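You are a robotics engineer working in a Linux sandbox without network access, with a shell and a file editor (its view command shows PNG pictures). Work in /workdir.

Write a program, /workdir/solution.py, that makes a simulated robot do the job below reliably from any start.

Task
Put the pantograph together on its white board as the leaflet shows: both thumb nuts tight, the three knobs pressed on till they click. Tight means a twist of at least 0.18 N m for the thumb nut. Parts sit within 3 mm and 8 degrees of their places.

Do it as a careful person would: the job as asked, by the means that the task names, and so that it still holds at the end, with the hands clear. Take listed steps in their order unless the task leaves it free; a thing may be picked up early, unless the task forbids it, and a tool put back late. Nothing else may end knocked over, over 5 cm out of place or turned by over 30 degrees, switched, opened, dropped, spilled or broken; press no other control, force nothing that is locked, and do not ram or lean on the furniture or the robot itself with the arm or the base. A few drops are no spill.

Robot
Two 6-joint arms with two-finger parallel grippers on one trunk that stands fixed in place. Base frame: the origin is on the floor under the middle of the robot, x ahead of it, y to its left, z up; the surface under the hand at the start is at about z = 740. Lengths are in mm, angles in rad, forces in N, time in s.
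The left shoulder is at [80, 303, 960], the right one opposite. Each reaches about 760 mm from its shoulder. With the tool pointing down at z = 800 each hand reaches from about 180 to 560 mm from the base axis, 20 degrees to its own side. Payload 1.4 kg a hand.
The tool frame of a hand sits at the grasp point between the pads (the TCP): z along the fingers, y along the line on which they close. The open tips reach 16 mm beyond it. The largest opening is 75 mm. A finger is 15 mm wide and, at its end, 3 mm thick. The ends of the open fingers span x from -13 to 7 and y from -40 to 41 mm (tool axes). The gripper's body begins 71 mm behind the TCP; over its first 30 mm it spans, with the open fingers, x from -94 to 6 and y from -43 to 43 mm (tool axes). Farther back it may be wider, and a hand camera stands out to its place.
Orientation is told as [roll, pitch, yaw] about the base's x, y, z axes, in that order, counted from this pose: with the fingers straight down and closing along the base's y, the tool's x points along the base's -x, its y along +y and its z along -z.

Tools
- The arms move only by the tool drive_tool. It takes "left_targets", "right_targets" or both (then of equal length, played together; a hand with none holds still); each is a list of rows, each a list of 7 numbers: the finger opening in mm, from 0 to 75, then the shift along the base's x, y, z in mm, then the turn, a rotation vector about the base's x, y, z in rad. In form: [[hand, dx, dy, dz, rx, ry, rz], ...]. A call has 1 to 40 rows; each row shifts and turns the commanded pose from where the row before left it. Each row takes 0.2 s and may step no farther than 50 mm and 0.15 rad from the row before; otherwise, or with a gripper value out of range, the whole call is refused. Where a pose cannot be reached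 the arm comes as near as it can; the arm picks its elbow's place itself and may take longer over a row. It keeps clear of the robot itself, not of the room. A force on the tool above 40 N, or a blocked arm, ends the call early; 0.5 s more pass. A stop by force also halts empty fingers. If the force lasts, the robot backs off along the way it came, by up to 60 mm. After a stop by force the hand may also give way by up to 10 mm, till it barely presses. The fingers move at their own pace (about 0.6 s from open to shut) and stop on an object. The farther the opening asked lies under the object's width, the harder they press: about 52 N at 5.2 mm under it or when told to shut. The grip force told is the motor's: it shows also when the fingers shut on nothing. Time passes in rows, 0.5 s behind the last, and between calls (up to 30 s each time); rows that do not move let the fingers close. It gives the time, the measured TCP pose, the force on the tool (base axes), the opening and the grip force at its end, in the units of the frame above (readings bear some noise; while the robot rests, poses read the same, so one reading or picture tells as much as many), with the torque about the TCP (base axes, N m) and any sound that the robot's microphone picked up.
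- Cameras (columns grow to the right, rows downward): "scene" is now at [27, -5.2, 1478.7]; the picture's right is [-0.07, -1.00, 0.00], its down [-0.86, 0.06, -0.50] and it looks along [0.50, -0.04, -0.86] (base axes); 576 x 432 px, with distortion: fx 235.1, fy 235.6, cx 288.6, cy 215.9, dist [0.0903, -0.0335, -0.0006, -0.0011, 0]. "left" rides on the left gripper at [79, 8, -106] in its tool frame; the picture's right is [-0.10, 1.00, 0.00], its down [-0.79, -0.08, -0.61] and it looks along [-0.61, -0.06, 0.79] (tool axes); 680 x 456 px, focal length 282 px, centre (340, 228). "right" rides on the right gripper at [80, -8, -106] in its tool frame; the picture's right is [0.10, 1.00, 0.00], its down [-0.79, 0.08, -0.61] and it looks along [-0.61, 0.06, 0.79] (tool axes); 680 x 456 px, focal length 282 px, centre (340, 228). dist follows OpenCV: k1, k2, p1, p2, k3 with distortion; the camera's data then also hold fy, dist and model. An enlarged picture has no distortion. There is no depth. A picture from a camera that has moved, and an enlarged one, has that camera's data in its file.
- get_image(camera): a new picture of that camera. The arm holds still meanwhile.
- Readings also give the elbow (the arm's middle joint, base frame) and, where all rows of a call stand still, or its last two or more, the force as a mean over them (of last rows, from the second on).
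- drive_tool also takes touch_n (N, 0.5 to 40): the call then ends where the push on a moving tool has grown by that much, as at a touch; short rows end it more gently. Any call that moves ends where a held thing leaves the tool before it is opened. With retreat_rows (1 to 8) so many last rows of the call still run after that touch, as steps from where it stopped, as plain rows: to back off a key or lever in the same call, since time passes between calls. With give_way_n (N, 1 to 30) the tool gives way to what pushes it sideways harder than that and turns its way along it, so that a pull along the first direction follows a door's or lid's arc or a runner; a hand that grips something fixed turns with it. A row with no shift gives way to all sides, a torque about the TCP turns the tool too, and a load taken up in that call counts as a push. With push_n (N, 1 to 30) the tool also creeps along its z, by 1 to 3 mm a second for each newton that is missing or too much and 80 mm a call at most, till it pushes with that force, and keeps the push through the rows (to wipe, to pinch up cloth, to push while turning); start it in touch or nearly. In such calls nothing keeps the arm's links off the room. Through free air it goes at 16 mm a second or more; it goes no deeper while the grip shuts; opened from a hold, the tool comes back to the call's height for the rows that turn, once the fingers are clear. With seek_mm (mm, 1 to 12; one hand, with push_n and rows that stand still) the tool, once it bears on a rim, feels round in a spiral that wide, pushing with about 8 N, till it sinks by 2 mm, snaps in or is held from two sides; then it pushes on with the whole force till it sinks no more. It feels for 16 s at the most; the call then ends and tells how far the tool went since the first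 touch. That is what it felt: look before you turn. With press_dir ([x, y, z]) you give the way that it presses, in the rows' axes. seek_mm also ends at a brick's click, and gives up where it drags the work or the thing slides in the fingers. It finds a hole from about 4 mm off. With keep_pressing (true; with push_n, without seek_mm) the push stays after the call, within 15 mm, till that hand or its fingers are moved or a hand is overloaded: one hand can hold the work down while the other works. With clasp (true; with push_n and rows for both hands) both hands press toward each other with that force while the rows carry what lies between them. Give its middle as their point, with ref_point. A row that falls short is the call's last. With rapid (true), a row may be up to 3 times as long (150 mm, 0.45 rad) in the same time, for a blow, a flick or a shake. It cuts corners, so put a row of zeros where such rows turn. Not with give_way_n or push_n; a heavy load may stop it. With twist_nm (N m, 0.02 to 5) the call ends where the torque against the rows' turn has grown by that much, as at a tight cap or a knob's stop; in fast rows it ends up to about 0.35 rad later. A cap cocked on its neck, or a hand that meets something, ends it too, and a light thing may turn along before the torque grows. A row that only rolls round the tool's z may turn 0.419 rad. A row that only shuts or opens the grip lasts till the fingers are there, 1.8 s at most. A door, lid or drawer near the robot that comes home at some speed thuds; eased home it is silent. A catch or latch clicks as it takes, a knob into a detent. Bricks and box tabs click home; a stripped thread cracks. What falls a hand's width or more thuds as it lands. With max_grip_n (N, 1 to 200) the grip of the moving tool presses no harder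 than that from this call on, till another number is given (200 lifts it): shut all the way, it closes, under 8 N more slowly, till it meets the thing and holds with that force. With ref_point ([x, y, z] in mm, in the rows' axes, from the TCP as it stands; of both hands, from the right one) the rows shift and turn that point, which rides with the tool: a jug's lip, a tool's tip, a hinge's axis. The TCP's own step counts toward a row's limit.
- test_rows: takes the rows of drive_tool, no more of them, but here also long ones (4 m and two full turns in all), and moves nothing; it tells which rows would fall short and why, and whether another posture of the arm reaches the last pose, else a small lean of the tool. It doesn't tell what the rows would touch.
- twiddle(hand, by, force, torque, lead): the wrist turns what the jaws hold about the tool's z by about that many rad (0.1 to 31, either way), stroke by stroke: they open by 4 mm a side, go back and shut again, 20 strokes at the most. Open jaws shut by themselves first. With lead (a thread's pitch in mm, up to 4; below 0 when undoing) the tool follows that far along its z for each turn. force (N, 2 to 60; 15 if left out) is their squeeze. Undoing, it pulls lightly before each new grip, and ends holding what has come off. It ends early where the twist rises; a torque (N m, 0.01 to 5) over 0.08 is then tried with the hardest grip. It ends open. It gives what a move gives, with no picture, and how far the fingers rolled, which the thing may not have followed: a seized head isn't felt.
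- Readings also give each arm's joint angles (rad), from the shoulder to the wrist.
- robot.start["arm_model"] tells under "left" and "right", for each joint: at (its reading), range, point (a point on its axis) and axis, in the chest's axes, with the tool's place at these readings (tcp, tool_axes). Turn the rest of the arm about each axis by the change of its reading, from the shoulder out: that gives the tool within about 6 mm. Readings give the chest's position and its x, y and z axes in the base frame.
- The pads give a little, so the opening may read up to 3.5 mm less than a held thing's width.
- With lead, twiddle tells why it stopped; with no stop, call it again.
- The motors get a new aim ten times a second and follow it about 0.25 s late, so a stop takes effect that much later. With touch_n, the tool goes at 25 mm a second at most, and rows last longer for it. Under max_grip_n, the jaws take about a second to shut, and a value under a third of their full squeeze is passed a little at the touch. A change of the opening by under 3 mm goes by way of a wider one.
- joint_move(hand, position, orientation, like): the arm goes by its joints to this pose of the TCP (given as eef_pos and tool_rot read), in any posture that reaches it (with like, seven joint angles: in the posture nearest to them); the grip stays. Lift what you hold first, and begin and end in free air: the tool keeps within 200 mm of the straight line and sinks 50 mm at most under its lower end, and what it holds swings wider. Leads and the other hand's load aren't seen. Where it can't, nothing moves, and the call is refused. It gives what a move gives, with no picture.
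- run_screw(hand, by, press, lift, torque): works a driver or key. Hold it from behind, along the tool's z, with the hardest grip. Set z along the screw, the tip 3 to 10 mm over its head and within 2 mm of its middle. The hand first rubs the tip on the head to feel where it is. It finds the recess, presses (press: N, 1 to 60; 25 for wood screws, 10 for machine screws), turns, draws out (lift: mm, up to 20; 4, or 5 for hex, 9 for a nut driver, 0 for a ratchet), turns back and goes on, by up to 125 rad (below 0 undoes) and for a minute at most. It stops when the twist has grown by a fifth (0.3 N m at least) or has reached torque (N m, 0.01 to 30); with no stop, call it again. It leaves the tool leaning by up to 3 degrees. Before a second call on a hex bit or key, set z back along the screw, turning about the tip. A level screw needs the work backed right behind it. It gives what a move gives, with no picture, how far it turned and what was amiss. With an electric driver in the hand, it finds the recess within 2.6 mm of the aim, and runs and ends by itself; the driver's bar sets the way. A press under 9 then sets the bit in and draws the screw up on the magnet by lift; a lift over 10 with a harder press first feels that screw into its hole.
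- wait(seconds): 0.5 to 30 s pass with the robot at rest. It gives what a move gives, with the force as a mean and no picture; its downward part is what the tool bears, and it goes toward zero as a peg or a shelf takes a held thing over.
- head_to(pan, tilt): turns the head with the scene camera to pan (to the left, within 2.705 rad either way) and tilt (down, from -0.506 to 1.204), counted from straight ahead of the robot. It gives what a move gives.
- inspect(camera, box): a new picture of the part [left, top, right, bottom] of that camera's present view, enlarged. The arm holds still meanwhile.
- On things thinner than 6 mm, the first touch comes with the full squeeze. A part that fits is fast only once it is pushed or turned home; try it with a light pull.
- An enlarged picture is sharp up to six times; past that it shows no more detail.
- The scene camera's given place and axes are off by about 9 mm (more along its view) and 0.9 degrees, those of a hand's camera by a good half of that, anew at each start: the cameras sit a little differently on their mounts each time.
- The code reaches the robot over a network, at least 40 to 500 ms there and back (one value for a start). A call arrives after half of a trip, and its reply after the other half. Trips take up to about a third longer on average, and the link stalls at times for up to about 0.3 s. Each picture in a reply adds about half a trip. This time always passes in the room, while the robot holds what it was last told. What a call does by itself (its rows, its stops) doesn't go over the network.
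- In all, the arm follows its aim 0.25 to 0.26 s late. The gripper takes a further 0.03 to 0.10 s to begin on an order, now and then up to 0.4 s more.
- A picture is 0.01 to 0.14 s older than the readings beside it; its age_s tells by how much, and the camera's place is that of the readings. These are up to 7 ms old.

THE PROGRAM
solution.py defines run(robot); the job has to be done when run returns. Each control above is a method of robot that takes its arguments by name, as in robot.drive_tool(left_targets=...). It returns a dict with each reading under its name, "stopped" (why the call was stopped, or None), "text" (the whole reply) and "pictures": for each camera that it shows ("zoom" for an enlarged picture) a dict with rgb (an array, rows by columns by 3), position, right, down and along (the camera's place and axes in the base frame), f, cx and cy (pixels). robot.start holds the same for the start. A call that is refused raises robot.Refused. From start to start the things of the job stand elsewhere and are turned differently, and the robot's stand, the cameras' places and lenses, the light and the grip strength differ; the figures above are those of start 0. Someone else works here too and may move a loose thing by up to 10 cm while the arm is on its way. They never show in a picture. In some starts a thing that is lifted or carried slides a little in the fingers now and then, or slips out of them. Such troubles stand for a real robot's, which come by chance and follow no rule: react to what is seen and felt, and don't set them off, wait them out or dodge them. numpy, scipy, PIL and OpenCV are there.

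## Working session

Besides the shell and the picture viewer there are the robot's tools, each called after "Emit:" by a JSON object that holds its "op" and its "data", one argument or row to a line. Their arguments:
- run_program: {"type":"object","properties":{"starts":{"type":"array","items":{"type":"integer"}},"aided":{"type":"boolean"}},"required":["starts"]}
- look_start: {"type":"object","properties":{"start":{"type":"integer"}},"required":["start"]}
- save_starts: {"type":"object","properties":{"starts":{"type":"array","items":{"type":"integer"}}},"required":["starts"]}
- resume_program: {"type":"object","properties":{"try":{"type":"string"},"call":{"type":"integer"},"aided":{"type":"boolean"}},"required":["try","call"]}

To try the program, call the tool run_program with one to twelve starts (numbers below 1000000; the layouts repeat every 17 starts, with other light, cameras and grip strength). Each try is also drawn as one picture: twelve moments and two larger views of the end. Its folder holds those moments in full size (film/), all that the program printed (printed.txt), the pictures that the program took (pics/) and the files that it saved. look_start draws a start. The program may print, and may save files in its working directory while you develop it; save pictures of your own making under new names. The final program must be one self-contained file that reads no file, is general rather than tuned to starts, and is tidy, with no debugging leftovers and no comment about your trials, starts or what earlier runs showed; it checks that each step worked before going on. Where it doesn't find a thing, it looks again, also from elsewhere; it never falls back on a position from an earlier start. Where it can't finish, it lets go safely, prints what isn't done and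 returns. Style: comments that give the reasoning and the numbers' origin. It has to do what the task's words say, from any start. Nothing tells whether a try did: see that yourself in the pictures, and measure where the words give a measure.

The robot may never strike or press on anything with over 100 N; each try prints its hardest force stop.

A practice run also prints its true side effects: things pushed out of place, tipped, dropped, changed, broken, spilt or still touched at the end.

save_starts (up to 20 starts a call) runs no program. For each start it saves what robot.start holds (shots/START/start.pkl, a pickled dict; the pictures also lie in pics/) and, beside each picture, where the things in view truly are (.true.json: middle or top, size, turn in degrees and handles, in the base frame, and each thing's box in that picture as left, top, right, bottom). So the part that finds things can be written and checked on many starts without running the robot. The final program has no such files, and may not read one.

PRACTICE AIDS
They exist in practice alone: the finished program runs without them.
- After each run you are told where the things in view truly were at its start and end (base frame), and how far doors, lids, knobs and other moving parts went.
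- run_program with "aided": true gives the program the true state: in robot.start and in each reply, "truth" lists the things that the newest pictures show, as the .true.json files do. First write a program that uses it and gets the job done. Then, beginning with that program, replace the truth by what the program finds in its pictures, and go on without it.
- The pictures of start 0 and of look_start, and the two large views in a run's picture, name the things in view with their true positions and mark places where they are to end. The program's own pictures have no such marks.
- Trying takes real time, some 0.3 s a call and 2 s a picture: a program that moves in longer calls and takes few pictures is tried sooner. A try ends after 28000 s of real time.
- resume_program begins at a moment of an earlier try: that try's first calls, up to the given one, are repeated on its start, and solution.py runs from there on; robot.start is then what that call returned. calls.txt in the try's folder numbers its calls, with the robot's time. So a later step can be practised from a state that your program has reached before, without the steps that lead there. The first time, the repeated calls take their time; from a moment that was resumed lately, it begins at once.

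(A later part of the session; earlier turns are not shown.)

```bash
cd /workdir/dev; cat p5_arm.py p6_hand.py
```

```text
# ---------------------------------------------------------------------------------------------
# An arm
# ---------------------------------------------------------------------------------------------

PINCH = 10.0                            # things are held this far beyond the TCP, 6 from the tips
JOINTS = [0, 1, 3, 4, 5, 6]             # the readings list a seventh joint that these arms lack
STIFFNESS = np.array([80, 80, 80, 10, 10, 10.0])        # N m per rad: the told torque over the lag
LAG = np.array([4, 4, 5, 5, 5, 6]) / 1000               # rad by which friction holds a joint back,
DRAG = np.array([0, 1.3, 0.5, 0, 0, 0]) / 1000          # and more for each N m that it bears
QUIVER = np.array([20, 36, -30, 22, 20, 22]) / 1000     # rad that surely break a joint loose
# How far the readings may be off: the joints' zeros (rad), their give under the arm's weight
# (rad per N m), the fingers on the wrist (mm, rad), and the base as seen from the board (mm).
ERROR_SIZES = np.r_[0.02, 0.025, 0.025, 0.06, 0.06, 0.06, 0, 0.001, 0.001, 0.006, 0.006, 0,
                    [1.5] * 3, [0.008] * 3, 15, 15, 4]
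USUAL_GIVE = np.array([0, 1.3, 0.8, 11, 11, 0]) / 1000
PLAY = np.array([2, 1, 1, 2, 2.5, 2.5]) / 1000          # rad of a joint that no model foretells


class Chain:
    """The kinematics of an arm as the robot tells them, in the base frame."""

    def __init__(self, start, side):
        model = start["arm_model"][side]
        chest = pose(start["chest position"], from_axes(*start["chest axes"]))
        self.at, self.limits, points, axes = (np.array(model[key])[JOINTS] for key in ("at", "range", "point", "axis"))
        self.points, self.axes = apply(chest, points), unit(axes) @ chest[:3, :3].T
        self.tool = chest @ pose(model["tcp"], from_axes(*model["tool_axes"]))
        self.upper, self.fore = np.diff(self.points[1:4], axis=0)
        self.bend = angle_about(self.axes[2], self.upper, self.fore)
        self.limits[2, 0] = self.at[2] - self.bend + 0.3        # a straighter arm does not come to rest

    def forward(self, q):
        """The tool's pose, its Jacobian, and the torques of the arm's weight (guessed masses)."""
        T, points, axes = np.eye(4), np.zeros((6, 3)), np.zeros((6, 3))
        for i, (point, axis) in enumerate(zip(self.points, self.axes)):
            points[i], axes[i] = apply(T, point), T[:3, :3] @ axis
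            R = rot(axis * (q[i] - self.at[i]))
            T = T @ pose(point - R @ point, R)
        T = T @ self.tool
        centres = np.vstack([(points[:-1] + points[1:]) / 2, apply(T, [-35, 0, -100])])
        levers = np.triu([[0, 1.3, 1.0, 0.45, 0.4, 0.7]] * 6)[..., None] * (centres - points[:, None])
        load = dot(axes, np.cross(levers.sum(1), [0, 0, -9.81e-3]))
        return T, np.vstack([np.cross(axes, T[:3, 3] - points).T, axes.T]), load

    def inverse(self, T):
        """The joint angles for one pose or an array of them.

        The first joint swings a plane in which the next three bend, and the last two axes cross
        in it. Beyond the reach the elbow comes out straight, which is outside its limits.
        """
        p, (up, pitch, _, _, side, roll) = self.points, self.axes
        move = T @ inv(self.tool)
        R = move[..., :3, :3]
        wrist = p[5] + roll * dot(roll, p[4] - p[5])
        goal = R @ wrist + move[..., :3, 3] - p[0]
        swing = angle_about(up, wrist - p[0], goal)
        goal, new_roll, rolled_side = (turn(up, -swing, v) for v in (goal, R @ roll, R @ side))
        new_side = unit(np.cross(pitch, new_roll)) * np.sign(dot(side, np.cross(pitch, roll)))
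        nod = angle_about(pitch, side, new_side)
        span = goal + p[0] - turn(pitch, nod, wrist - p[3]) - p[1]
        a, b = norm(self.upper), norm(self.fore)
        elbow = np.arccos(np.clip((dot(span, span) - a * a - b * b) / (2 * a * b), -1, 1)) - self.bend
        shoulder = angle_about(pitch, self.upper + turn(pitch, elbow, self.fore), span)
        return self.at + np.stack([swing, shoulder, elbow, nod - shoulder - elbow,
                                   angle_about(new_side, turn(pitch, nod, roll), new_roll),
                                   angle_about(new_roll, new_side, rolled_side)], -1)

    def margin(self, q):
        """How far the joints are from their nearest limit."""
        return np.minimum(q - self.limits[:, 0], self.limits[:, 1] - q).min(-1)

    def clip(self, q):
        return q.clip(self.limits[:, 0] + 0.005, self.limits[:, 1] - 0.005)

    def room(self, q, rise=0):
        """How much nearer the robot would let the gripper come to its own body, here and up to rise higher."""
        points = apply(self.forward(q)[0], SKIN)
        plate = norm(points - points.clip(PLATE[0].points.min(0) - [0, 0, rise], PLATE[0].points.max(0)), axis=1)
        pedestal = norm(points - np.minimum(self.points[0], points + [np.inf, np.inf, 0]), axis=1) - 39
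        return min(plate.min(), pedestal.min(), norm(points - self.points[1], axis=1).min() - 44) - 11


class Arm:
    """An arm that learns from sightings where its fingers truly are, and brings them to a pose."""

    def __init__(self, robot, side):
        self.robot, self.side, self.chain = robot, side, Chain(robot.start, side)
        self.sightings, self.opening, self.clicks = [], 75.0, 0
        self.held, self.in_hand = None, None                         # a thing, and its pose in the tool's frame
        self.told_base = pose([-400, 0, TABLE - TABLE_HEIGHT])       # any frame on the table does till the board is found
        self.set_errors(np.zeros(len(ERROR_SIZES)))
        self.read(robot.start)
        self.aim = self.q

    # The model of the errors

    def set_errors(self, errors):
        self.errors = errors
        self.forget_place()
        self.zeros, give, shift, twist, stand = np.split(errors * ERROR_SIZES, [6, 12, 15, 18])
        self.give, self.tip, self.base = give + USUAL_GIVE, pose(shift, rot(twist)), pose(stand) @ self.told_base

    def forget_place(self):
        """Drop the corrections (of the joints, of the position) that hold only where they were seen."""
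        self.local, self.drift = np.zeros(6), np.zeros(3)

    def model(self, q):
        """The true pose at the readings q, and its derivatives by the errors (the Jacobian first)."""
        load = self.chain.forward(q + self.zeros)[2]
        T, jacobian, _ = self.chain.forward(q + self.zeros + self.give * load + self.local)
        T = pose(self.drift) @ self.base @ T @ self.tip
        jacobian = np.kron(np.eye(2), self.base[:3, :3]) @ jacobian
        return T, np.c_[jacobian, jacobian * load, np.kron(np.eye(2), T[:3, :3]), np.eye(6, 3)]

    def refit(self, rounds):
        """Least squares of the errors on all sightings; once there are enough, odd ones count less."""
        self.forget_place()
        for _ in range(rounds):
            normal, pull = np.eye(len(self.errors)), -self.errors
            for q, T, blur in self.sightings:
                expected, slopes = self.model(q)
                play = slopes[:, :6] * PLAY
                miss, weight, A = gap(expected, T), inv(blur + play @ play.T), slopes * ERROR_SIZES
                if len(self.sightings) > 6:
                    weight = weight / (1 + miss @ weight @ miss / 25)
                normal, pull = normal + A.T @ weight @ A, pull + A.T @ weight @ miss
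            self.set_errors(self.errors + np.linalg.solve(normal, pull))

    def learn(self, seen, covariance):
        """Take in that the fingers are now seen at this pose."""
        self.sightings.append((self.q, seen, covariance))
        self.refit(3 if len(self.sightings) < 6 else 1)
        # What the model still misses here is put down to the joints, till the arm travels on.
        expected, slopes = self.model(self.q)
        play = slopes[:, :6] * 2 * PLAY
        self.local = 2 * PLAY * (play.T @ np.linalg.solve(covariance + play @ play.T, gap(expected, seen)))

    def roughly(self, T):
        """The readings for one true pose or an array of them, but for the give."""
        return self.chain.inverse(inv(pose(self.drift) @ self.base) @ T @ inv(self.tip)) - self.zeros

    def margin(self, T):
        return self.chain.margin(self.roughly(T))

    def lenient(self, T, margin=0.02):
        """T, leaning outward by as little as it takes to reach it."""
        axis = rot([0, 0, self.bearing(T[:3, 3])]) @ [0, -1, 0]
        options = np.array([pose(T[:3, 3], rot(axis * lean) @ T[:3, :3]) for lean in np.arange(0, 0.9, 0.015)])
        return options[np.minimum(self.margin(options), margin).argmax()]

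    def joints_for(self, T):
        """The readings for a true pose, which is moved ahead if it lies too near the robot's body."""
        q = self.roughly(T)
        while self.chain.room(q) < 6:
            T = pose([3, 0, 0]) @ T
            q = self.roughly(T)
        if self.chain.margin(q) < -0.08:
            raise Trouble(f"the {self.side} arm cannot reach {T[:3, 3].round()}")
        for _ in range(2):
            now, slopes = self.model(q)
            q = q + np.linalg.solve(slopes[:, :6], gap(now, T))
        return self.chain.clip(q)

    # Readings

    def reading(self, name):
        return np.array(self.reply[f"{self.side}_{name}"])

    @property
    def T(self):
        return self.model(self.q)[0]

    @property
    def width(self):
        return float(self.reading("width"))

    def read(self, reply):
        """Take in a reply. The joint angles are worked out from the pose, which is read more finely."""
        self.reply = reply
        R = Rotation.from_euler("xyz", self.reading("tool_rot")).as_matrix() @ DOWN
        self.q = self.chain.inverse(pose(self.reading("eef_pos"), R))
        self.clicks += any(sound in str(reply.get("heard")) for sound in ("click", "snap"))

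    # Long moves

    def send(self, steps, **options):
        rows = [[float(self.opening), *map(float, step)] for step in steps]
        self.read(self.robot.drive_tool(**{f"{self.side}_targets": rows}, **options))

    def drive(self, aims, **options):
        """Send the joints through these aims, one a row. Returns whether nothing stopped them."""
        commands, steps = [self.chain.forward(q)[0] for q in [self.aim, *aims]], []
        for step in map(gap, commands, commands[1:]):
            pieces = int(max(norm(step[:3]) / 49, norm(step[3:]) / 0.148)) + 1      # a row's limits
            steps += [step / pieces] * pieces
        for first in range(0, len(steps), 40):
            self.send(steps[first:first + 40], **options)
            stopped = self.reply["stopped"] or "out of reach" in self.reply["text"]
            if stopped:
                break
        self.aim = self.q if stopped else aims[-1]
        if self.held and (self.width < 2 or "left the tool" in str(stopped)):
            kind, self.held = self.held.kind, None
            raise Trouble(f"the {kind} has slipped out of the fingers")
        return not stopped

    def settle(self, way):
        """Follow the way through free air and come to rest at its end.

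        Friction stops the joints millimetres short. A quiver that dies away leaves each near the
        middle of its dead band, and what then remains is taken to be an offset of the command.
        """
        q = way[-1]
        for _ in range(4):
            if not self.drive([*way, *(self.chain.clip(q + QUIVER * (-1) ** k * (1 - k / 13)) for k in range(14))]):
                raise Trouble(self.reply["stopped"] or f"the {self.side} arm came too near the robot's body")
            way, miss = [], gap(self.T, self.model(q)[0])
            self.trim()
            if norm(miss[:3] * [1, 1, 0.5]) < 3:
                break

    def trim(self):
        """Put most of what the joints miss of their aim down to an offset of the command."""
        self.aim = self.aim + 0.6 * (self.q - self.aim)

    def shift(self, q):
        """A short move through free air."""
        rows = int(norm(gap(self.T, self.model(q)[0]) * [1, 1, 1, 200, 200, 200]) / 15) + 2
        self.settle(np.linspace(self.aim, q, rows)[1:])

    @property
    def lag(self):
        return LAG + DRAG * abs(self.chain.forward(self.q)[2])

    def rise(self, height):
        """Go straight up. The aims lead by the joints' lags, or friction would bend the way."""
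        aims = np.array([self.joints_for(self.lenient(raised(self.T, z), 0))
                         for z in np.linspace(0, height, int(height / 5) + 2)])
        self.drive(self.chain.clip(aims + self.lag * np.tanh((aims[-1] - aims[0]) / height / 0.001)))

    def relax(self):
        """Stop pressing on whatever the hand touches."""
        self.drive(np.linspace(self.aim, self.q, 4)[1:])

    def grip(self, opening):
        """Move the fingers; a row of nothing else lasts till they are there."""
        self.opening = opening
        self.send(np.zeros((2, 6)))

    def bearing_down(self, q, force):
        """What to add to the aims so that the soft joints press straight down, and not sideways."""
        T, slopes = self.model(q)
        down = np.array([0, 0, -force / 1000])
        return np.r_[down, np.cross(PINCH * T[:3, 2], down)] @ slopes[:, :6] / STIFFNESS

    # Fine moves. The elbow and the first joint move in jerks of some millimetres, so they are left
    # to stick. The shoulder goes up and down, and the wrist, with its short lever, does the aiming.

    @property
    def focus(self):
        """The point that is aimed, in the tool's frame: the bottom of what it holds."""
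        return self.in_hand[:3, 3] if self.held else np.array([0, 0, PINCH])

    def off(self, goal):
        return apply(self.T, self.focus) - apply(goal, self.focus)

    def hover(self, q, goal, height=0.0):
        """The joint angles near q from which the shoulder alone swings the hand down by height to goal."""
        q, fine = q.copy(), [1, 3, 4, 5]
        for _ in range(2):
            T, slopes = self.model(q)
            rates = slopes[:3, fine] + np.cross(slopes[3:, fine].T, T[:3, :3] @ self.focus).T
            miss = np.r_[apply(goal, self.focus) - apply(T, self.focus), gap(T, goal)[5]]
            q[fine] += np.linalg.solve(np.vstack([rates, slopes[5, fine]]), miss)
        q[1] += height / rates[2, 0]
        return self.chain.clip(q)

    def above(self, goal, height):
        """The joint angles above goal, with the elbow as it will be there."""
        for ahead in range(0, 20, 3):
            q = self.hover(self.joints_for(goal), pose([ahead, 0, height]) @ goal)
            if self.chain.room(q) > 6:
                break
        return q

    def nudge(self, q):
        """One step to q. A joint that is on its way keeps its lag, so one that sticks is pulled ever harder."""
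        way = np.sign(q - self.q) * (abs(q - self.q) > 0.0015)
        ahead = way * np.clip(way * (self.aim - self.q), 0.8 * self.lag, self.lag + 0.012)
        aim = self.chain.clip(np.where(way, q + ahead, self.aim))
        return self.drive(np.linspace(self.aim, aim, int(abs(q - self.q).max() / 0.008) + 2)[1:])

    def align(self, goal):
        """Aim the wrist so that the shoulder's swing leads to goal; returns by how many rad it was off."""
        misses = []
        for _ in range(4):
            need = (self.hover(self.q, goal) - self.q) * [0, 0, 0, 1, 1, 1]
            misses.append(abs(need).max())
            if misses[-1] < 0.0025:                         # half a millimetre
                break
            self.nudge(self.q + need)
        say('  align',np.array(misses)*1e3)
        return misses[0]

    def steer(self, goal, height, stride=3.5, through=None):
        """Go down or up to that height over goal, or till something is touched; returns the height reached.

        Down to the height through, if given, the wrist stays aimed at that point of the way.
        """
        now = self.off(goal)[2]
        down, stalls = np.sign(now - height), 0
        while down * (now - height) > 0.7 and stalls < 3:
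            left = abs(now - height)
            then = now - down * np.clip(left - 4, np.clip(left, 1.5, 3), stride)
            mark = through if through is not None and now > through - 1 else then
            free = self.nudge(self.hover(self.q, raised(goal, mark), then - mark))
            before, now = now, self.off(goal)[2]
            say('    st',self.off(goal),(self.aim-self.q)*1e3,round(self.lag[1]*1e3))
            stalls = stalls + 1 if down * (before - now) < 0.4 else 0
            # A shoulder that lags 0.01 rad more than friction explains presses with 2 or 3 N.
            if not free or (stalls and down * (self.aim - self.q)[1] > self.lag[1] + 0.01):
                break
        return now


# ---------------------------------------------------------------------------------------------
# A hand with its camera
# ---------------------------------------------------------------------------------------------

SAFE = 82.0             # 10 mm above the tallest thing, the lead holder in its bar
LOW = TABLE + 36        # 18 mm above a loose knob
CLIMB = 0.7             # the slope of a way between the two
BACK = 105.0            # farther back than this the leaflet may be in the way
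FRONT = 250.0           # nearer than this to the robot's axis its own body may be


def tool_at(p, yaw=0.0, lean=0.0):
    """A tool pose that closes level; it leans about that line, the fingers pointing outward."""
    return pose(p, rot([0, 0, yaw]) @ rot([0, -lean, 0]) @ DOWN)


def around(low, high, heights=(TABLE, 60)):
    """The corners of a region."""
    return np.array([(x, y, z) for x in (low[0], high[0]) for y in (low[1], high[1]) for z in heights], float)


def enlarge(robot, name, view, points):
    """A new picture of the part of a camera's view in which the points lie."""
    pixels = view.project(points)[0]
    half = view.size / 2 * np.clip((np.ptp(pixels, axis=0) / view.size).max(), 1 / 6, 1)
    middle = np.clip((pixels.min(0) + pixels.max(0)) / 2, half, view.size - half)
    reply = robot.inspect(camera=name, box=np.r_[middle - half, middle + half].round().astype(int).tolist())
    return Picture(reply["pictures"]["zoom"], view.camera)


class Hand(Arm):
    def __init__(self, robot, side, things):
        super().__init__(robot, side)
        self.things, self.parked = things, False
        self.outward = 1 if side == "left" else -1
        self.mount = self.told_mount = inv(self.chain.forward(self.q)[0]) @ told_camera(robot.start["pictures"][side])

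    def bearing(self, p):
        """The direction from the shoulder to p."""
        way = p[:2] - apply(self.base, self.chain.points[0])[:2]
        return np.arctan2(way[1], way[0])

    def bodies(self, but=None):
        """All that may hide something from this hand's camera."""
        if self.held:
            self.held.T = self.T @ self.in_hand
        bodies = [(thing.solids, thing.T) for thing in self.things if thing is not but] + [(PLATE, self.base)]
        return bodies + gripper(self.T, self.width) + [(BOARD, np.eye(4))] * (but is not BOARD)

    # Looking

    def view(self):
        """A picture of the hand's camera, taken anew if the arm has swayed since its last reading."""
        for _ in range(4):
            data = self.robot.get_image(camera=self.side)["pictures"][self.side]
            if norm(gap(self.chain.forward(self.q)[0] @ self.told_mount, told_camera(data))[:3]) < 1.5:
                break
            self.drive([self.aim] * 3)
        return Picture(data, self.T @ self.mount)

    def close_up(self, view, thing, T, margin):
        """The view, and an enlarged one of the thing at the pose T."""
        low, high = thing.points.min(0) - margin, thing.points.max(0) + margin
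        if "bar" in thing.kind:     # only the piece before the fingers is near enough to tell more
            middle = apply(inv(T) @ self.T, [20, 0, PINCH])[0]
            low[0], high[0] = middle - 35, middle + 35
        return [view, enlarge(self.robot, self.side, view, apply(T, around(low, high, (low[2], high[2]))))]

    def fix(self, view):
        """Correct the arm and the view by the board in it."""
        doubt = np.repeat([4, 0.012], 3) * (1 + 4 / (1 + len(self.sightings) / 2))
        fit = Fit([view], BOARD, np.eye(4), spread_about(np.eye(4), view.camera, doubt), self.bodies(BOARD))
        if fit.support > 0.6 and fit.count > 60:
            seen = inv(fit.T) @ view.camera @ inv(self.mount)
            carry = spread_about(seen, np.eye(4), np.ones(6))
            self.learn(seen, carry @ fit.covariance @ carry.T + np.diag(np.repeat([0.15, 0.001], 3) ** 2))
            view.camera = self.T @ self.mount

    def find_mount(self, views):
        """Where the camera sits on the hand, from the open fingers in its pictures."""
        fingers = finger(-1, self.width / 2) + finger(1, self.width / 2)
        spread = spread_about(np.eye(4), self.mount, [4, 4, 6, 0.005, 0.005, 0.005])
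        fits = [Fit([view.placed(self.mount)], fingers, np.eye(4), spread) for view in views]
        best = sorted(fits, key=attrgetter("support"))[-3:]
        return inv(moved(np.eye(4), np.median([gap(np.eye(4), fit.T) for fit in best], 0))) @ self.mount

    def calibrate(self, base):
        """Look at the board from poses that between them bend every joint both ways."""
        self.told_base, self.sightings, views = base, [], []
        self.set_errors(self.errors)
        for x, y, z, roll, lean in [(0, 60, 150, 0, 0.2), (-30, 80, 110, -1.4, 0), (-20, 110, 110, 1.4, 0),
                                    (20, 0, 110, 0.9, 0.45), (40, -50, 110, 0, 0.5), (-20, -20, 110, -0.9, 0.45)]:
            p = np.array([x, y * self.outward, z])
            self.travel(self.lenient(tool_at(p, self.bearing(p) + roll * self.outward, lean), 0.25))
            views.append(self.view())
            self.fix(views[-1])
        if len(self.sightings) < 4:
            raise Trouble(f"the {self.side} hand's camera does not find the board")
        mount = self.find_mount(views)
        change, self.mount = self.mount @ inv(mount), mount
        self.sightings = [(q, T @ change, blur) for q, T, blur in self.sightings]
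        self.refit(4)

    # Travelling

    def flight_level(self, points):
        """How high each point has to be on the way.

        What could roll off the table if it fell is carried low: 18 mm above all that is within 50 mm.
        """
        if not self.held or self.held.turns != ROUND:
            return SAFE
        tops = np.vstack([apply(thing.T, thing.points) for thing in self.things if thing is not self.held]
                         + [solid.points for solid in BOARD])[::5]
        beyond = np.maximum(cdist(points[:, :2], tops[:, :2]) - 50, 0)
        return np.maximum((np.minimum(tops[:, 2] + 18, SAFE) - CLIMB * beyond).max(1), LOW)

    def aloft(self, T):
        """T, raised till the gripper and what it holds pass over everything."""
        points = apply(T, HULL if not self.held else np.vstack([HULL, apply(self.in_hand, self.held.points)]))
        return raised(T, max(0, (self.flight_level(points) - points[:, 2]).max()))

    def doorway(self, p):
        """The point clear of the leaflet and of the robot's body from which the arm goes straight to p."""
        p = p - max(p[0] - BACK, 0) * np.array([1, np.tan(self.bearing(p)), 0])
        return np.r_[max(p[0], self.base[0, 3] + FRONT), p[1:]]

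    def way_to(self, goal):
        """Joint angles that lead up, across and down to goal, starting and ending each leg gently."""
        self.forget_place()
        start, q0, q1 = self.T, self.q, self.joints_for(goal)
        up, over = self.aloft(start)[:3, 3], self.aloft(goal)[:3, 3]
        corners = np.array([up, self.doorway(up), self.doorway(over), over] if norm(over - up) > 40 else [up, over])
        marks = np.r_[0, np.cumsum(norm(np.diff(corners, axis=0), axis=1))]

        def shares(rows):
            return (1 - np.cos(np.linspace(0, np.pi, int(rows) + 2)[1:])) / 2

        poses = [raised(start, s * (up[2] - start[2, 3])) for s in shares((up[2] - start[2, 3]) / 20)]
        for s in shares(max(marks[-1] / 28, abs(q1 - q0).max() / 0.09)):
            p = [np.interp(s * marks[-1], marks, column) for column in corners.T]
            if self.held:
                p[2] = min(p[2], max(up[2] - CLIMB * s * marks[-1], over[2] - CLIMB * (1 - s) * marks[-1]))
            poses.append(self.aloft(pose(p, self.model(q0 + s * (q1 - q0))[0][:3, :3])))
        poses += [raised(goal, (1 - s) * (over[2] - goal[2, 3])) for s in shares((over[2] - goal[2, 3]) / 15)]
        return [self.joints_for(self.lenient(T)) for T in poses]

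    def travel(self, goal):
        self.parked = False
        self.settle(self.way_to(goal))

    def park(self):
        """Go beside the shoulder, out of the head camera's view and of the other arm's way."""
        if not self.parked:
            self.parked = self.drive(self.way_to(self.told_base @ tool_at([220, 540 * self.outward, 930], self.outward)))
```

```bash
cd /workdir/dev; cat p8_plan.py p9_job.py
```

```text
# ---------------------------------------------------------------------------------------------
# Choosing hands and grasps
# ---------------------------------------------------------------------------------------------

# For each kind: its width where it is held, and the height of the fingertips above its bottom.
HOLD = {"pivot foot": (8, 24), "threaded foot": (8, 24), "long bar": (20, 1), "short bar": (20, 1),
        "thumb nut": (27, 3.5), "pivot knob": (20, 7), "anchor knob": (27, 7), "lead holder": (16, 42),
        "ring weight": (26, 1.5)}
GAPE = 16.0             # the fingers open this much wider than the thing
EASY_LEAN = 0.22        # the wrist is then right above the fingertips, and a push does not bend it
LEANS = EASY_LEAN + 0.04 * np.arange(-84, 73)           # all the way round, for things that have fallen over
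DETOUR = 1.2            # the cost of setting a thing down on the way, in the units of Planner.costs


def gripper_points(width):
    """Points a few mm apart on the fingers, the palm and (4 mm off it) the camera, in the tool's frame."""
    points = [(x, side * (width / 2 + t), z) for z in np.arange(16, -60, -4.0) for side in (-1, 1)
              for x in np.linspace(min(6, 20.5 - z), -6 - 0.87 * (16 - z), 4 + int(16 - z) // 8)
              for t in (0, np.interp(-z, [-16, 18, 63], [2, 9, 30]))]
    points += [(x, y, -48 if x < -60 else -59) for x in np.linspace(-96, 9, 14) for y in np.linspace(-56, 56, 15)]
    points += [(x, y, z) for x, z in [(65, -112), (78, -102), (92, -92), (102, -104), (111, -117)]
               for y in range(-25, 26, 10)]
    return np.array(points)


def grasps(thing):
    """Poses of the tool in the thing's frame, as an array [lean, yaw, turn in which it looks the same]."""
    yaws = np.radians(np.arange(0, 90, 10)) if thing.turns == 4 else [0]
    # A long bar is held just behind its middle hole, which the camera then sees.
    shift = {"long bar": 26, "short bar": -8}.get(thing.kind, 0)
    slants = np.minimum(abs(LEANS), 1.8)
    heights = HOLD[thing.kind][1] + 6 * np.cos(slants) + (8 if "foot" in thing.kind else 5) * np.sin(slants)
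    poses = [[tool_at([shift, 0, z], yaw, lean) @ pose([1, 0, -PINCH]) for yaw in yaws] for lean, z in zip(LEANS, heights)]
    turns = [upright([0, 0, 0], 2 * np.pi * k / thing.turns) for k in range(thing.turns)]
    return np.array(turns) @ np.array(poses)[:, :, None]


def slant_of(tools):
    """How far tool poses are from the easy lean."""
    return abs(np.arcsin(tools[..., 2, 0].clip(-1, 1)) + EASY_LEAN)


def stops_for(thing, target):
    """Places on the board where a thing may be set down, to be taken with another grasp or hand."""
    if "bar" in thing.kind:     # through the middle; an upper bar lies across the lower ones there
        z = LOWER_TOP if target[2, 3] > FOOT_TOP else 0
        return [upright([6 - 0.77 * s, 0.64 * s, z], yaw_of(target)) for s in (0, 13, 26)]
    ways_up = [] if thing.kind == "lead holder" else [np.eye(3)]
    if tilt_of(thing.T) > 0.5:
        ways_up += [rot([0, 0, k * np.pi / 2]) @ rot([0, np.pi / 2, 0]) for k in range(4)]
    return [thing.resting(pose([x, y, 0] - R @ thing.middle, R), 0)
            for x in (-105, 6, 105) for y in (-160, -80, 0, 80, 160) for R in ways_up]


class Planner:
    """Rates the grasps of one thing among the others."""
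    CELL, CORNER, CELLS = 2.0, np.array([-500, -800]), (550, 800)
    TIGHT = {2: np.inf, 4: 1.2, 7: 0.5, 11: 0.25}           # the cost of coming nearer than so many mm

    def __init__(self, thing, things, gape=GAPE):
        self.thing, self.grasps = thing, grasps(thing)
        # Beyond these leans the gripper would meet the very thing that it holds.
        low, high = {2: (-0.45, 0.9), 4: (-1.0, 1.8)}.get(thing.turns, (-np.inf, np.inf))
        self.possible = ((LEANS > low) & (LEANS < high))[:, None, None]
        self.points = gripper_points(HOLD[thing.kind][0] + gape)
        self.others = [(other.solids, other.T) for other in things if other is not thing]
        # All moves near things are straight up or down, so a map of heights tells what is free.
        heights = np.full(self.CELLS, TABLE, np.float32)
        pieces = [apply(T, solid.points) for solids, T in self.others + [(BOARD, np.eye(4))] for solid in solids]
        for points in sorted(pieces, key=lambda points: points[:, 2].max()):
            cv2.fillConvexPoly(heights, cv2.convexHull(np.int32(self.cells(points))[::-1].T.copy()), points[:, 2].max())
        self.widened = {r: cv2.dilate(heights, cv2.getStructuringElement(cv2.MORPH_ELLIPSE, (r | 1, r | 1)))
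                        for r in self.TIGHT}

    def cells(self, points):
        cells = ((points[..., :2] - self.CORNER) / self.CELL).round().astype(int).clip(0, np.array(self.CELLS) - 1)
        return cells[..., 0], cells[..., 1]

    def crowding(self, points):
        """The cost of the nearest approach of each set of points to the other things."""
        cells = self.cells(points)
        return sum(np.where((points[..., 2] < self.widened[r][cells] - 1).any(-1), cost, 0)
                   for r, cost in self.TIGHT.items())

    def gripper_crowding(self, tools):
        return self.crowding(self.points @ tools[:, :3, :3].transpose(0, 2, 1) + tools[:, None, :3, 3])

    def costs(self, hand, T):
        """For each grasp, how awkward it is for the hand with the thing at T."""
        tools = T @ self.grasps
        able = self.possible & (tools[..., 2, 2] < -0.45) & (abs(tools[..., 2, 1]) < 0.35)
        costs, tools = np.full(able.shape, np.inf), tools[able]
        q = hand.roughly(tools)
        reached = (np.minimum(hand.chain.margin(q), hand.margin(raised(tools, 45))) > 0.02) & (abs(q[:, 5]) < 1.9)
        able[able], tools, q = reached, tools[reached], q[reached]
        # A stretched elbow is shaky, and the calibration holds best with the wrist near its middle.
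        cost = 2.5 * np.maximum(1 - q[:, 2], 0) + 0.1 * q[:, 5] ** 2 + 0.5 * (q[:, 4] - np.pi / 2) ** 2
        cost += 0.5 * slant_of(tools) + 3 * abs(tools[:, 2, 1]) + self.gripper_crowding(tools)
        cost += 1.5 * hidden((tools @ hand.mount)[:, :3, 3], apply(T, self.thing.middle) + [0, 0, 5], self.others)
        near_body = (tools[:, 0] @ np.c_[SKIN, np.ones(len(SKIN))].T).min(1) - hand.base[0, 3] < FRONT
        for i in np.flatnonzero(near_body & (cost < np.inf)):
            room = min(hand.chain.room(q[i]), hand.chain.room(q[i], 45) + 8)
            cost[i] += max(15 / room - 0.3, 0) if room > 7 else np.inf
        costs[able] = cost
        return costs

    def plan(self, hands, target, failed):
        """The next carry on the best way to target: hand, grasp to take the thing with, grasp to leave it with, where.

        failed lists the hands and tool poses with which it went wrong before; the more often, the dearer they are.
        """
        def costs(T):
            return np.array([self.costs(hand, T) for hand in hands])

        starts = costs(self.thing.T)
        turns = (self.thing.T @ self.grasps)[..., :3, :3]
        for hand, cost in zip(hands, starts):
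            cost += 0.3 * sum(norm(turns - T[:3, :3], axis=(-2, -1)) < 0.5 for other, T in failed if other is hand) ** 2
        # At a great lean the camera looks along the board and can't tell how far away the pins are.
        slant = slant_of(target @ self.grasps)
        options = [(costs(target) + 0.5 * slant + 6 * np.maximum(slant - 0.25, 0), target, 0)]
        onward = options[0][0].min(-1)
        if not (starts.min(-1) + onward).min() < starts.min() + onward.min() + DETOUR:
            stops = [(costs(stop), stop) for stop in stops_for(self.thing, target)
                     if self.crowding(apply(stop, self.thing.points)) == 0]
            # A small thing may be left tilted by some steps of LEANS: a foot tips over only beyond 0.48 rad.
            tilts = [0] if "bar" in self.thing.kind else range(-8, 9, 2)
            for _ in range(3):
                options[1:] = [(np.roll(cost, -k, 1) + 0.13 * abs(k) + DETOUR + (cost.min(-1) + onward).min(), stop, k)
                               for cost, stop in stops for k in tilts]
                onward = np.min([option[0].min(-1) for option in options], 0)
        total = starts.min(-1) + onward
        if total.min() == np.inf:
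            return None
        hand, lean, yaw = best = np.unravel_index(total.argmin(), total.shape)
        ends, place, k = min(options, key=lambda option: option[0][best].min())
        Planner.dbg=round(float(total.min()),1),round(float(LEANS[lean]),2),k
        return (hands[hand], self.grasps[lean, yaw, starts[best].argmin()],
                self.grasps[(lean + k) % len(LEANS), yaw, ends[best].argmin()], place)


# ---------------------------------------------------------------------------------------------
# Handling one thing
# ---------------------------------------------------------------------------------------------

THREAD_PITCH = 1.25     # the posts are M8
TIGHT = 0.45            # N m: twice the 0.18 that is asked, and the wrist's friction, which shows in the reading


class Worker(Hand):
    """A hand that picks things up, fits them, presses and turns them."""
    gape = GAPE
    source = None       # where the held thing was taken from, and with which grasp

    # Looking

    def sees(self, thing, T):
        """Whether the thing is clear of the robot's plate for the camera of a tool at T."""
        return not hidden(thing.centre[None], (T @ self.mount)[:3, 3], [(PLATE, pose([18, 0, 0]) @ self.base)])[0]

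    def go_and_see(self, thing, T):
        """Travel to about 40 mm behind the pose T, where the camera has the thing in view."""
        T = self.lenient(self.aloft(T @ pose([0, 0, -40])))
        while not self.sees(thing, T) and T[0, 3] < thing.centre[0] + 150:
            T = pose([10, 0, 0]) @ T
        self.travel(T)

    def visit(self, thing, roll=0.0):
        self.opening = 75
        p = np.r_[self.doorway(thing.centre)[:2], 0]
        self.go_and_see(thing, tool_at(p, self.bearing(p) + roll * self.outward))

    def examine(self, thing):
        """See from near how a fallen thing lies; returns whether it is there at all."""
        fits = []
        for roll in (0, -0.8, 0.8):
            self.visit(thing, roll)
            view = self.view()
            self.fix(view)
            fits.append(fit_fallen(self.close_up(view, thing, thing.T, 24), thing, 2.5, self.bodies(thing)))
            say('examine',thing.kind,round(fits[-1].support,2),fits[-1].count,apply(fits[-1].T,thing.middle),round(tilt_of(fits[-1].T),2))
            if fits[-1].support > 0.75:
                break
        fit = max(fits, key=attrgetter("evidence"))
        T = fit.T
        if T[2, 2] < 0 and ("bar" in thing.kind or "ring" in thing.kind):     # these have no wrong side
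            T = T @ pose(2 * thing.middle, DOWN)
        grounded = thing.resting(T, ground_at(T[:3, 3]))
        thing.T, thing.spotted = grounded if T[2, 3] < grounded[2, 3] + 4 else T, None
        return fit.evidence > 50

    def survey(self, roll):
        """Look round from high above this hand's side of the board."""
        self.opening, p = 75, np.array([-20, 140 * self.outward, 220])
        self.travel(self.lenient(tool_at(p, self.bearing(p) + roll * self.outward, -0.2), 0.1))
        view = self.view()
        self.fix(view)
        return Survey(self.robot, self.side, view, self.things, [(PLATE, self.base), *gripper(self.T, self.width)])

    def sight(self, thing, doubt):
        """Look at a loose thing. A small miss is put down to the arm, which is less sure than the survey."""
        deviations = [doubt, doubt, 0.6 * doubt, 0.005, 0.005, 0.4 * doubt / thing.size]
        spread = spread_about(thing.T, pose(thing.centre), deviations)
        fit = Fit(self.close_up(self.view(), thing, thing.T, 3 * doubt), thing.solids, thing.T, spread, self.bodies(thing))
        miss = apply(fit.T, thing.middle) - thing.centre
        say('sight',thing.kind,round(fit.support,2),fit.count,miss,round(gap(thing.T,fit.T)[5],2))
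        if fit.support < 0.55 or norm(miss) > 5 * doubt:
            raise Trouble(f"the {thing.kind} is not where it was")
        self.drift -= miss
        thing.T = pose(-miss) @ fit.T

    def look_at(self, thing, T):
        """Fit a thing that should be at about the pose T on the board; returns whether it is seen."""
        view = self.view()
        self.fix(view)
        tilt = 0.25 / thing.points[:, 0].max()
        fit = Fit(self.close_up(view, thing, T, 10), thing.solids, T,
                  [1.5, 1.5, 2.5, tilt, tilt, 0 if thing.turns == ROUND else 0.03], self.bodies(thing))
        say('check',thing.kind,round(fit.support,2),fit.count,mm(gap(T,fit.T)))
        if fit.support > 0.5:
            thing.T = fit.T
        return fit.support > 0.5

    def finds_in_place(self, step, thing):
        return self.look_at(thing, raised(step.T, step.slack / 2)) and step.holds(thing)

    # Picking up and setting down

    def take_hold(self, thing, grasp):
        width = HOLD[thing.kind][0]
        self.opening = width + self.gape
        self.go_and_see(thing, thing.T @ grasp)
        # Steel is hard to tell from afar, so the lead holder is first found by its block.
        blocks = [other for other in self.things if "block" in other.kind and norm(gap(other.T, thing.T)[:2]) < 5]
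        self.sight((blocks + [thing])[0], 6)
        clear = apply(thing.T, thing.points)[:, 2].max() - apply(thing.T @ grasp, self.focus)[2] + 19
        self.shift(self.above(thing.T @ grasp, clear))
        if self.sees(thing, self.T):
            self.sight(thing, 2)
        if norm(self.off(thing.T @ grasp)[:2]) > 5:
            self.shift(self.above(thing.T @ grasp, clear))
        left = self.steer(thing.T @ grasp, 0, 12)
        say('at grasp',self.off(thing.T@grasp),mm(gap(thing.T@grasp,self.T))[3:])
        if left > 6.5:
            raise Trouble(f"the fingers stopped {left:.0f} mm too high at the {thing.kind}")
        self.relax()
        self.grip(0)
        if not width - 5 < self.width < width + 2:
            raise Trouble(f"the fingers closed to {self.width} mm on the {thing.kind}")
        # The fingers have centred and squared it.
        self.in_hand = moved(inv(grasp), gap(inv(grasp), inv(self.T) @ thing.T) * [1, 0, 1, 0, 1, 0])
        self.held, self.source = thing, (thing.T, grasp)

    def pick(self, thing, grasp):
        self.take_hold(thing, grasp)
        self.rise(50 if thing.kind == "lead holder" else 20)

    def set_down(self, place, grasp):
        thing = self.held
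        goal = thing.resting(place @ grasp @ self.in_hand, apply(place, thing.points)[:, 2].min()) @ inv(self.in_hand)
        self.travel(self.lenient(raised(goal, 50 if thing.kind == "lead holder" else 14)))
        self.fix(self.view())
        self.steer(goal, -3, 8)
        say('set down',self.off(goal))
        self.release()
        thing.T = pose([*thing.T[:2, 3], place[2, 3]], place[:3, :3])

    def release(self):
        self.relax()
        self.held.T, self.held = self.T @ self.in_hand, None
        self.grip(self.width + self.gape)
        self.rise(30)

    def clear_off(self):
        """Get out of the way, whatever has happened. What is held is put back, or else lowered where it is."""
        def put_back():
            self.relax()
            self.rise(45)
            self.set_down(*self.source)

        def lower():
            self.steer(self.T, TABLE - self.T[2, 3], 12)
            self.release()

        def leave():
            self.relax()
            self.grip(self.opening or min(self.width + GAPE, 75))
            self.rise(45)

        for move in (put_back, put_back, lower, leave, self.park):
            if not self.parked and bool(self.held) == (move in (put_back, lower)):
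                with suppress(Trouble, self.robot.Refused):
                    move()

    # Fitting

    def measure(self):
        """See how the thing lies in the fingers, in which it may slide at any time. Returns the pictures."""
        thing, view = self.held, self.view()
        self.fix(view)
        T = self.T @ self.in_hand
        pictures, fits = self.close_up(view, thing, T, 16), []
        for doubt in (1.5, 5):
            spread = spread_about(T, self.T @ pose([0, 0, PINCH]), [doubt, 0.6, doubt, 0.015, 0.02 * doubt, 0.008])
            if "foot" in thing.kind:    # held by its round pin, it can also spin
                spread = np.c_[spread, np.r_[0, 0, 0, T[:3, 2] * 0.05 * doubt]]
            fits.append(Fit(pictures, thing.solids, T, spread, self.bodies(thing)))
            if fits[-1].support > 0.8:
                break
        fit = max(fits, key=lambda fit: fit.support + 0.08 * (fit is fits[0]))
        say('measure',[round(float(f.support),2) for f in fits],fit.count,mm(gap(self.in_hand,inv(self.T)@fit.T)),self.width)
        if fit.support < 0.45:
            raise Trouble(f"the {thing.kind} is not seen in the fingers")
        self.in_hand = inv(self.T) @ fit.T
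        return pictures

    def tool_for(self, target, grasp):
        """The pose of the tool that brings what it holds to target, turned as near to the grasp as may be."""
        off = yaw_of(grasp @ self.in_hand)
        if self.held.turns != ROUND:
            off -= wrap(off, 2 * np.pi / self.held.turns)
        return target @ upright([0, 0, 0], off) @ inv(self.in_hand)

    def target(self, step, seats, pictures):
        """The step's place, moved to where its pins or its hole are seen: the feet have play in their pockets."""
        points, shifts = [], []
        for joint in [joint for joint in step.joints if joint in seats or joint == "anchor"]:
            points.append(np.r_[JOINT[joint], step.T[2, 3] + step.entry])
            shifts.append(np.zeros(3))
            if joint in seats:
                seat, home = seats[joint]
                spread = [0.7, 0.7, 0.2, 0.004, 0.004, 0.5 / seat.points[:, 0].max()]
                fit = Fit(pictures, seat.solids, seat.T, spread, self.bodies(seat))
                seat.T = fit.T if fit.support > 0.5 else seat.T
                shifts[-1] = apply(seat.T @ inv(home), points[-1]) - points[-1]
                say('  seat',joint,round(fit.support,2),fit.count,shifts[-1])
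        if not points:
            return step.T
        arms = points - np.mean(points, 0)
        yaw = np.cross(arms, shifts)[:, 2].sum() / ((arms ** 2).sum() + 1)
        shift = np.mean(shifts, 0) + np.cross([0, 0, yaw], step.T[:3, 3] - np.mean(points, 0))
        return moved(step.T, np.r_[shift[:2], 0, 0, 0, yaw])

    def line_up(self, step, grasp, seats):
        """Look and correct in turn, 11 mm over the pins or the hole; returns the tool's pose at the step's place."""
        for _ in range(5):
            goal = self.tool_for(self.target(step, seats, self.measure()), grasp)
            mouth = raised(goal, step.entry)
            above = self.hover(self.joints_for(mouth), mouth, 11)
            say('aside',self.off(self.model(above)[0]),(self.q-above)*1e3)
            # What the wrist makes up for tilts the thing, by 0.02 rad for 4 mm.
            if (abs(self.q - above)[:3] > (0.008, 0.016, 0.014)).any() or self.off(mouth)[2] < 6:
                self.shift(above)
            elif self.align(mouth) < 0.008:
                break
        return goal

    def put(self, step, grasp, seats):
        """Line the thing up and lower it. If it catches on a ledge, lift it a little and try 1 mm aside."""
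        mouth = raised(self.tool_for(step.T, grasp), step.entry)
        self.travel(self.model(self.hover(self.joints_for(mouth), mouth, 16))[0])
        for _ in range(3):
            goal = self.line_up(step, grasp, seats)
            for aside in [(0, 0), (1, 0), (-1, 0), (0, 1), (0, -1), (2, 0), (-2, 0)]:
                aim = pose(rot([0, 0, yaw_of(goal)]) @ [*aside, 0]) @ goal
                if any(aside):
                    self.align(raised(aim, self.steer(aim, left + 4)))
                left = self.steer(aim, step.slack - 1.5, through=step.entry)
                say('sits',aside,self.off(goal),mm(gap(goal,self.T))[3:])
                if left < step.slack + 2.5:
                    return
            self.steer(goal, step.entry + 11, 8)
        raise Trouble(f"the {step.kind} stays {left:.0f} mm above its place")

    def centre(self, step, grasp):
        """Lift the seated thing just clear, and use its play to bring it nearer to its place."""
        goal = self.tool_for(step.T, grasp)
        self.align(raised(goal, self.steer(goal, 1)))
        say('centred',self.off(goal))

    def press(self, clicks):
        """Push the knob in the fingers down, ever harder; returns whether more clicks than these were heard."""
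        q = self.q
        for force in range(8, 25, 4):       # it takes about 5 N, and friction swallows 3
            self.drive(np.linspace(self.aim, q + self.bearing_down(q, force), 4)[1:])
            say('press',force,self.reading('wrist_force'),self.clicks-clicks)
            if self.clicks > clicks:
                return True
        return False

    # Turning a nut

    def sweep(self, planner, grasp):
        """The widest run of yaws through which this grasp can turn the planner's nut clockwise."""
        p = planner.thing.T[:3, 3]
        yaws = self.bearing(p) + np.linspace(1.75, -1.75, 26)
        tools = np.array([upright(p, yaw) @ grasp for yaw in yaws])
        able = (self.margin(raised(tools, 25)) > 0.12) & (self.roughly(tools)[:, 2] > 0.65)
        able &= planner.gripper_crowding(tools) < np.inf
        run = max(np.split(np.arange(len(yaws)), np.flatnonzero(np.diff(able)) + 1), key=lambda run: able[run].sum())
        return yaws[run[able[run]]]

    def swing(self, p, grasp, yaws, force=0.0, **options):
        """Turn the grasp about the upright through p. The wrist's own axis lies beside the fingers."""
        aims = [self.joints_for(upright(p, yaw) @ grasp) for yaw in yaws]
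        return self.drive([aim + self.bearing_down(aim, force) for aim in aims], **options)

    def stroke(self, nut, grasp, yaws):
        """Grip the nut, turn it and let go; returns how far it turned, and whether the twist reached TIGHT.

        The hand bears down all the while, so that the foot stays in the pocket that keeps it from turning.
        """
        p, yaw, tight = nut.T[:3, 3], yaws[-1], False
        for _ in range(4):      # the shoulder may jerk 4 mm too far
            if abs(self.steer(upright(p, yaws[0]) @ grasp, 0, 12)) < 2:
                break
        g=gap(upright(p, yaws[0]) @ grasp,self.T)[:3] #D
        self.grip(0)
        if abs(self.width - HOLD[nut.kind][0] + 1.5) > 3.5:
            raise Trouble(f"the fingers closed to {self.width} mm on the nut")
        if not self.swing(p, grasp, yaws[1:], 3, twist_nm=0.2):
            yaw = yaws.mean() + wrap(yaw_of(self.T @ inv(grasp)) - yaws.mean())
            M=[round(yaw-yaws[0],2)] #D
            while yaw > yaws[-1] - 0.1 and not tight:
                self.swing(p, grasp, [yaw - 0.025, yaw - 0.05], 3)
                yaw, tight = yaw - 0.05, self.reading("moment")[2] > TIGHT
                M.append(self.reading('moment')[2]) #D
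            say('  twist',np.array(M)*100,(self.q-self.aim)*1e3)
        say('stroke',g,(self.T@inv(grasp))[:3,3]-p,self.reading('moment')*100,self.reading('wrist_force'),self.width)
        self.relax()
        self.grip(HOLD[nut.kind][0] + GAPE)
        return yaws[0] - yaw, tight

    def find_nut(self, nut):
        if not self.look_at(nut, upright(nut.T[:3, 3])):
            raise Trouble("the nut is not seen on its post")

    def tighten(self, nut, step, grasp, yaws):
        """Screw the nut down till it is tight.

        A fingertip that catches on the bar feels just like a tight nut. So the fingers grip 3 mm higher
        than for carrying, and the nut counts as tight only if a second grip can't turn it either.
        """
        grasp, self.opening = raised(grasp, 3), HOLD[nut.kind][0] + GAPE
        self.travel(raised(upright(nut.T[:3, 3], yaws[0]) @ grasp, 22))
        self.find_nut(nut)
        lead, was_tight = THREAD_PITCH / (2 * np.pi), False
        for count in range(int(gap(step.T, nut.T)[2] / lead / np.ptp(yaws)) + 9):
            turned, tight = self.stroke(nut, grasp, yaws)
            if tight and was_tight and turned < 0.6:        # that much goes into the foot's play and the soft wrist
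                self.rise(27)
                self.find_nut(nut)
                say('nut end',gap(step.T, nut.T)[:3])
                if gap(step.T, nut.T)[2] > 1.5:             # three times the camera's doubt
                    raise Trouble("the nut went stiff above the bar")
                return
            nut.T, was_tight = raised(nut.T, -lead * turned), tight
            self.swing(nut.T[:3, 3] + [0, 0, 6], grasp, yaws[yaws > yaws[0] - turned - 0.1][::-1])
            if count % 4 == 0:
                self.find_nut(nut)
                say('nut z',gap(step.T, nut.T)[:3])
        raise Trouble("the nut turns and turns without getting tight")
```

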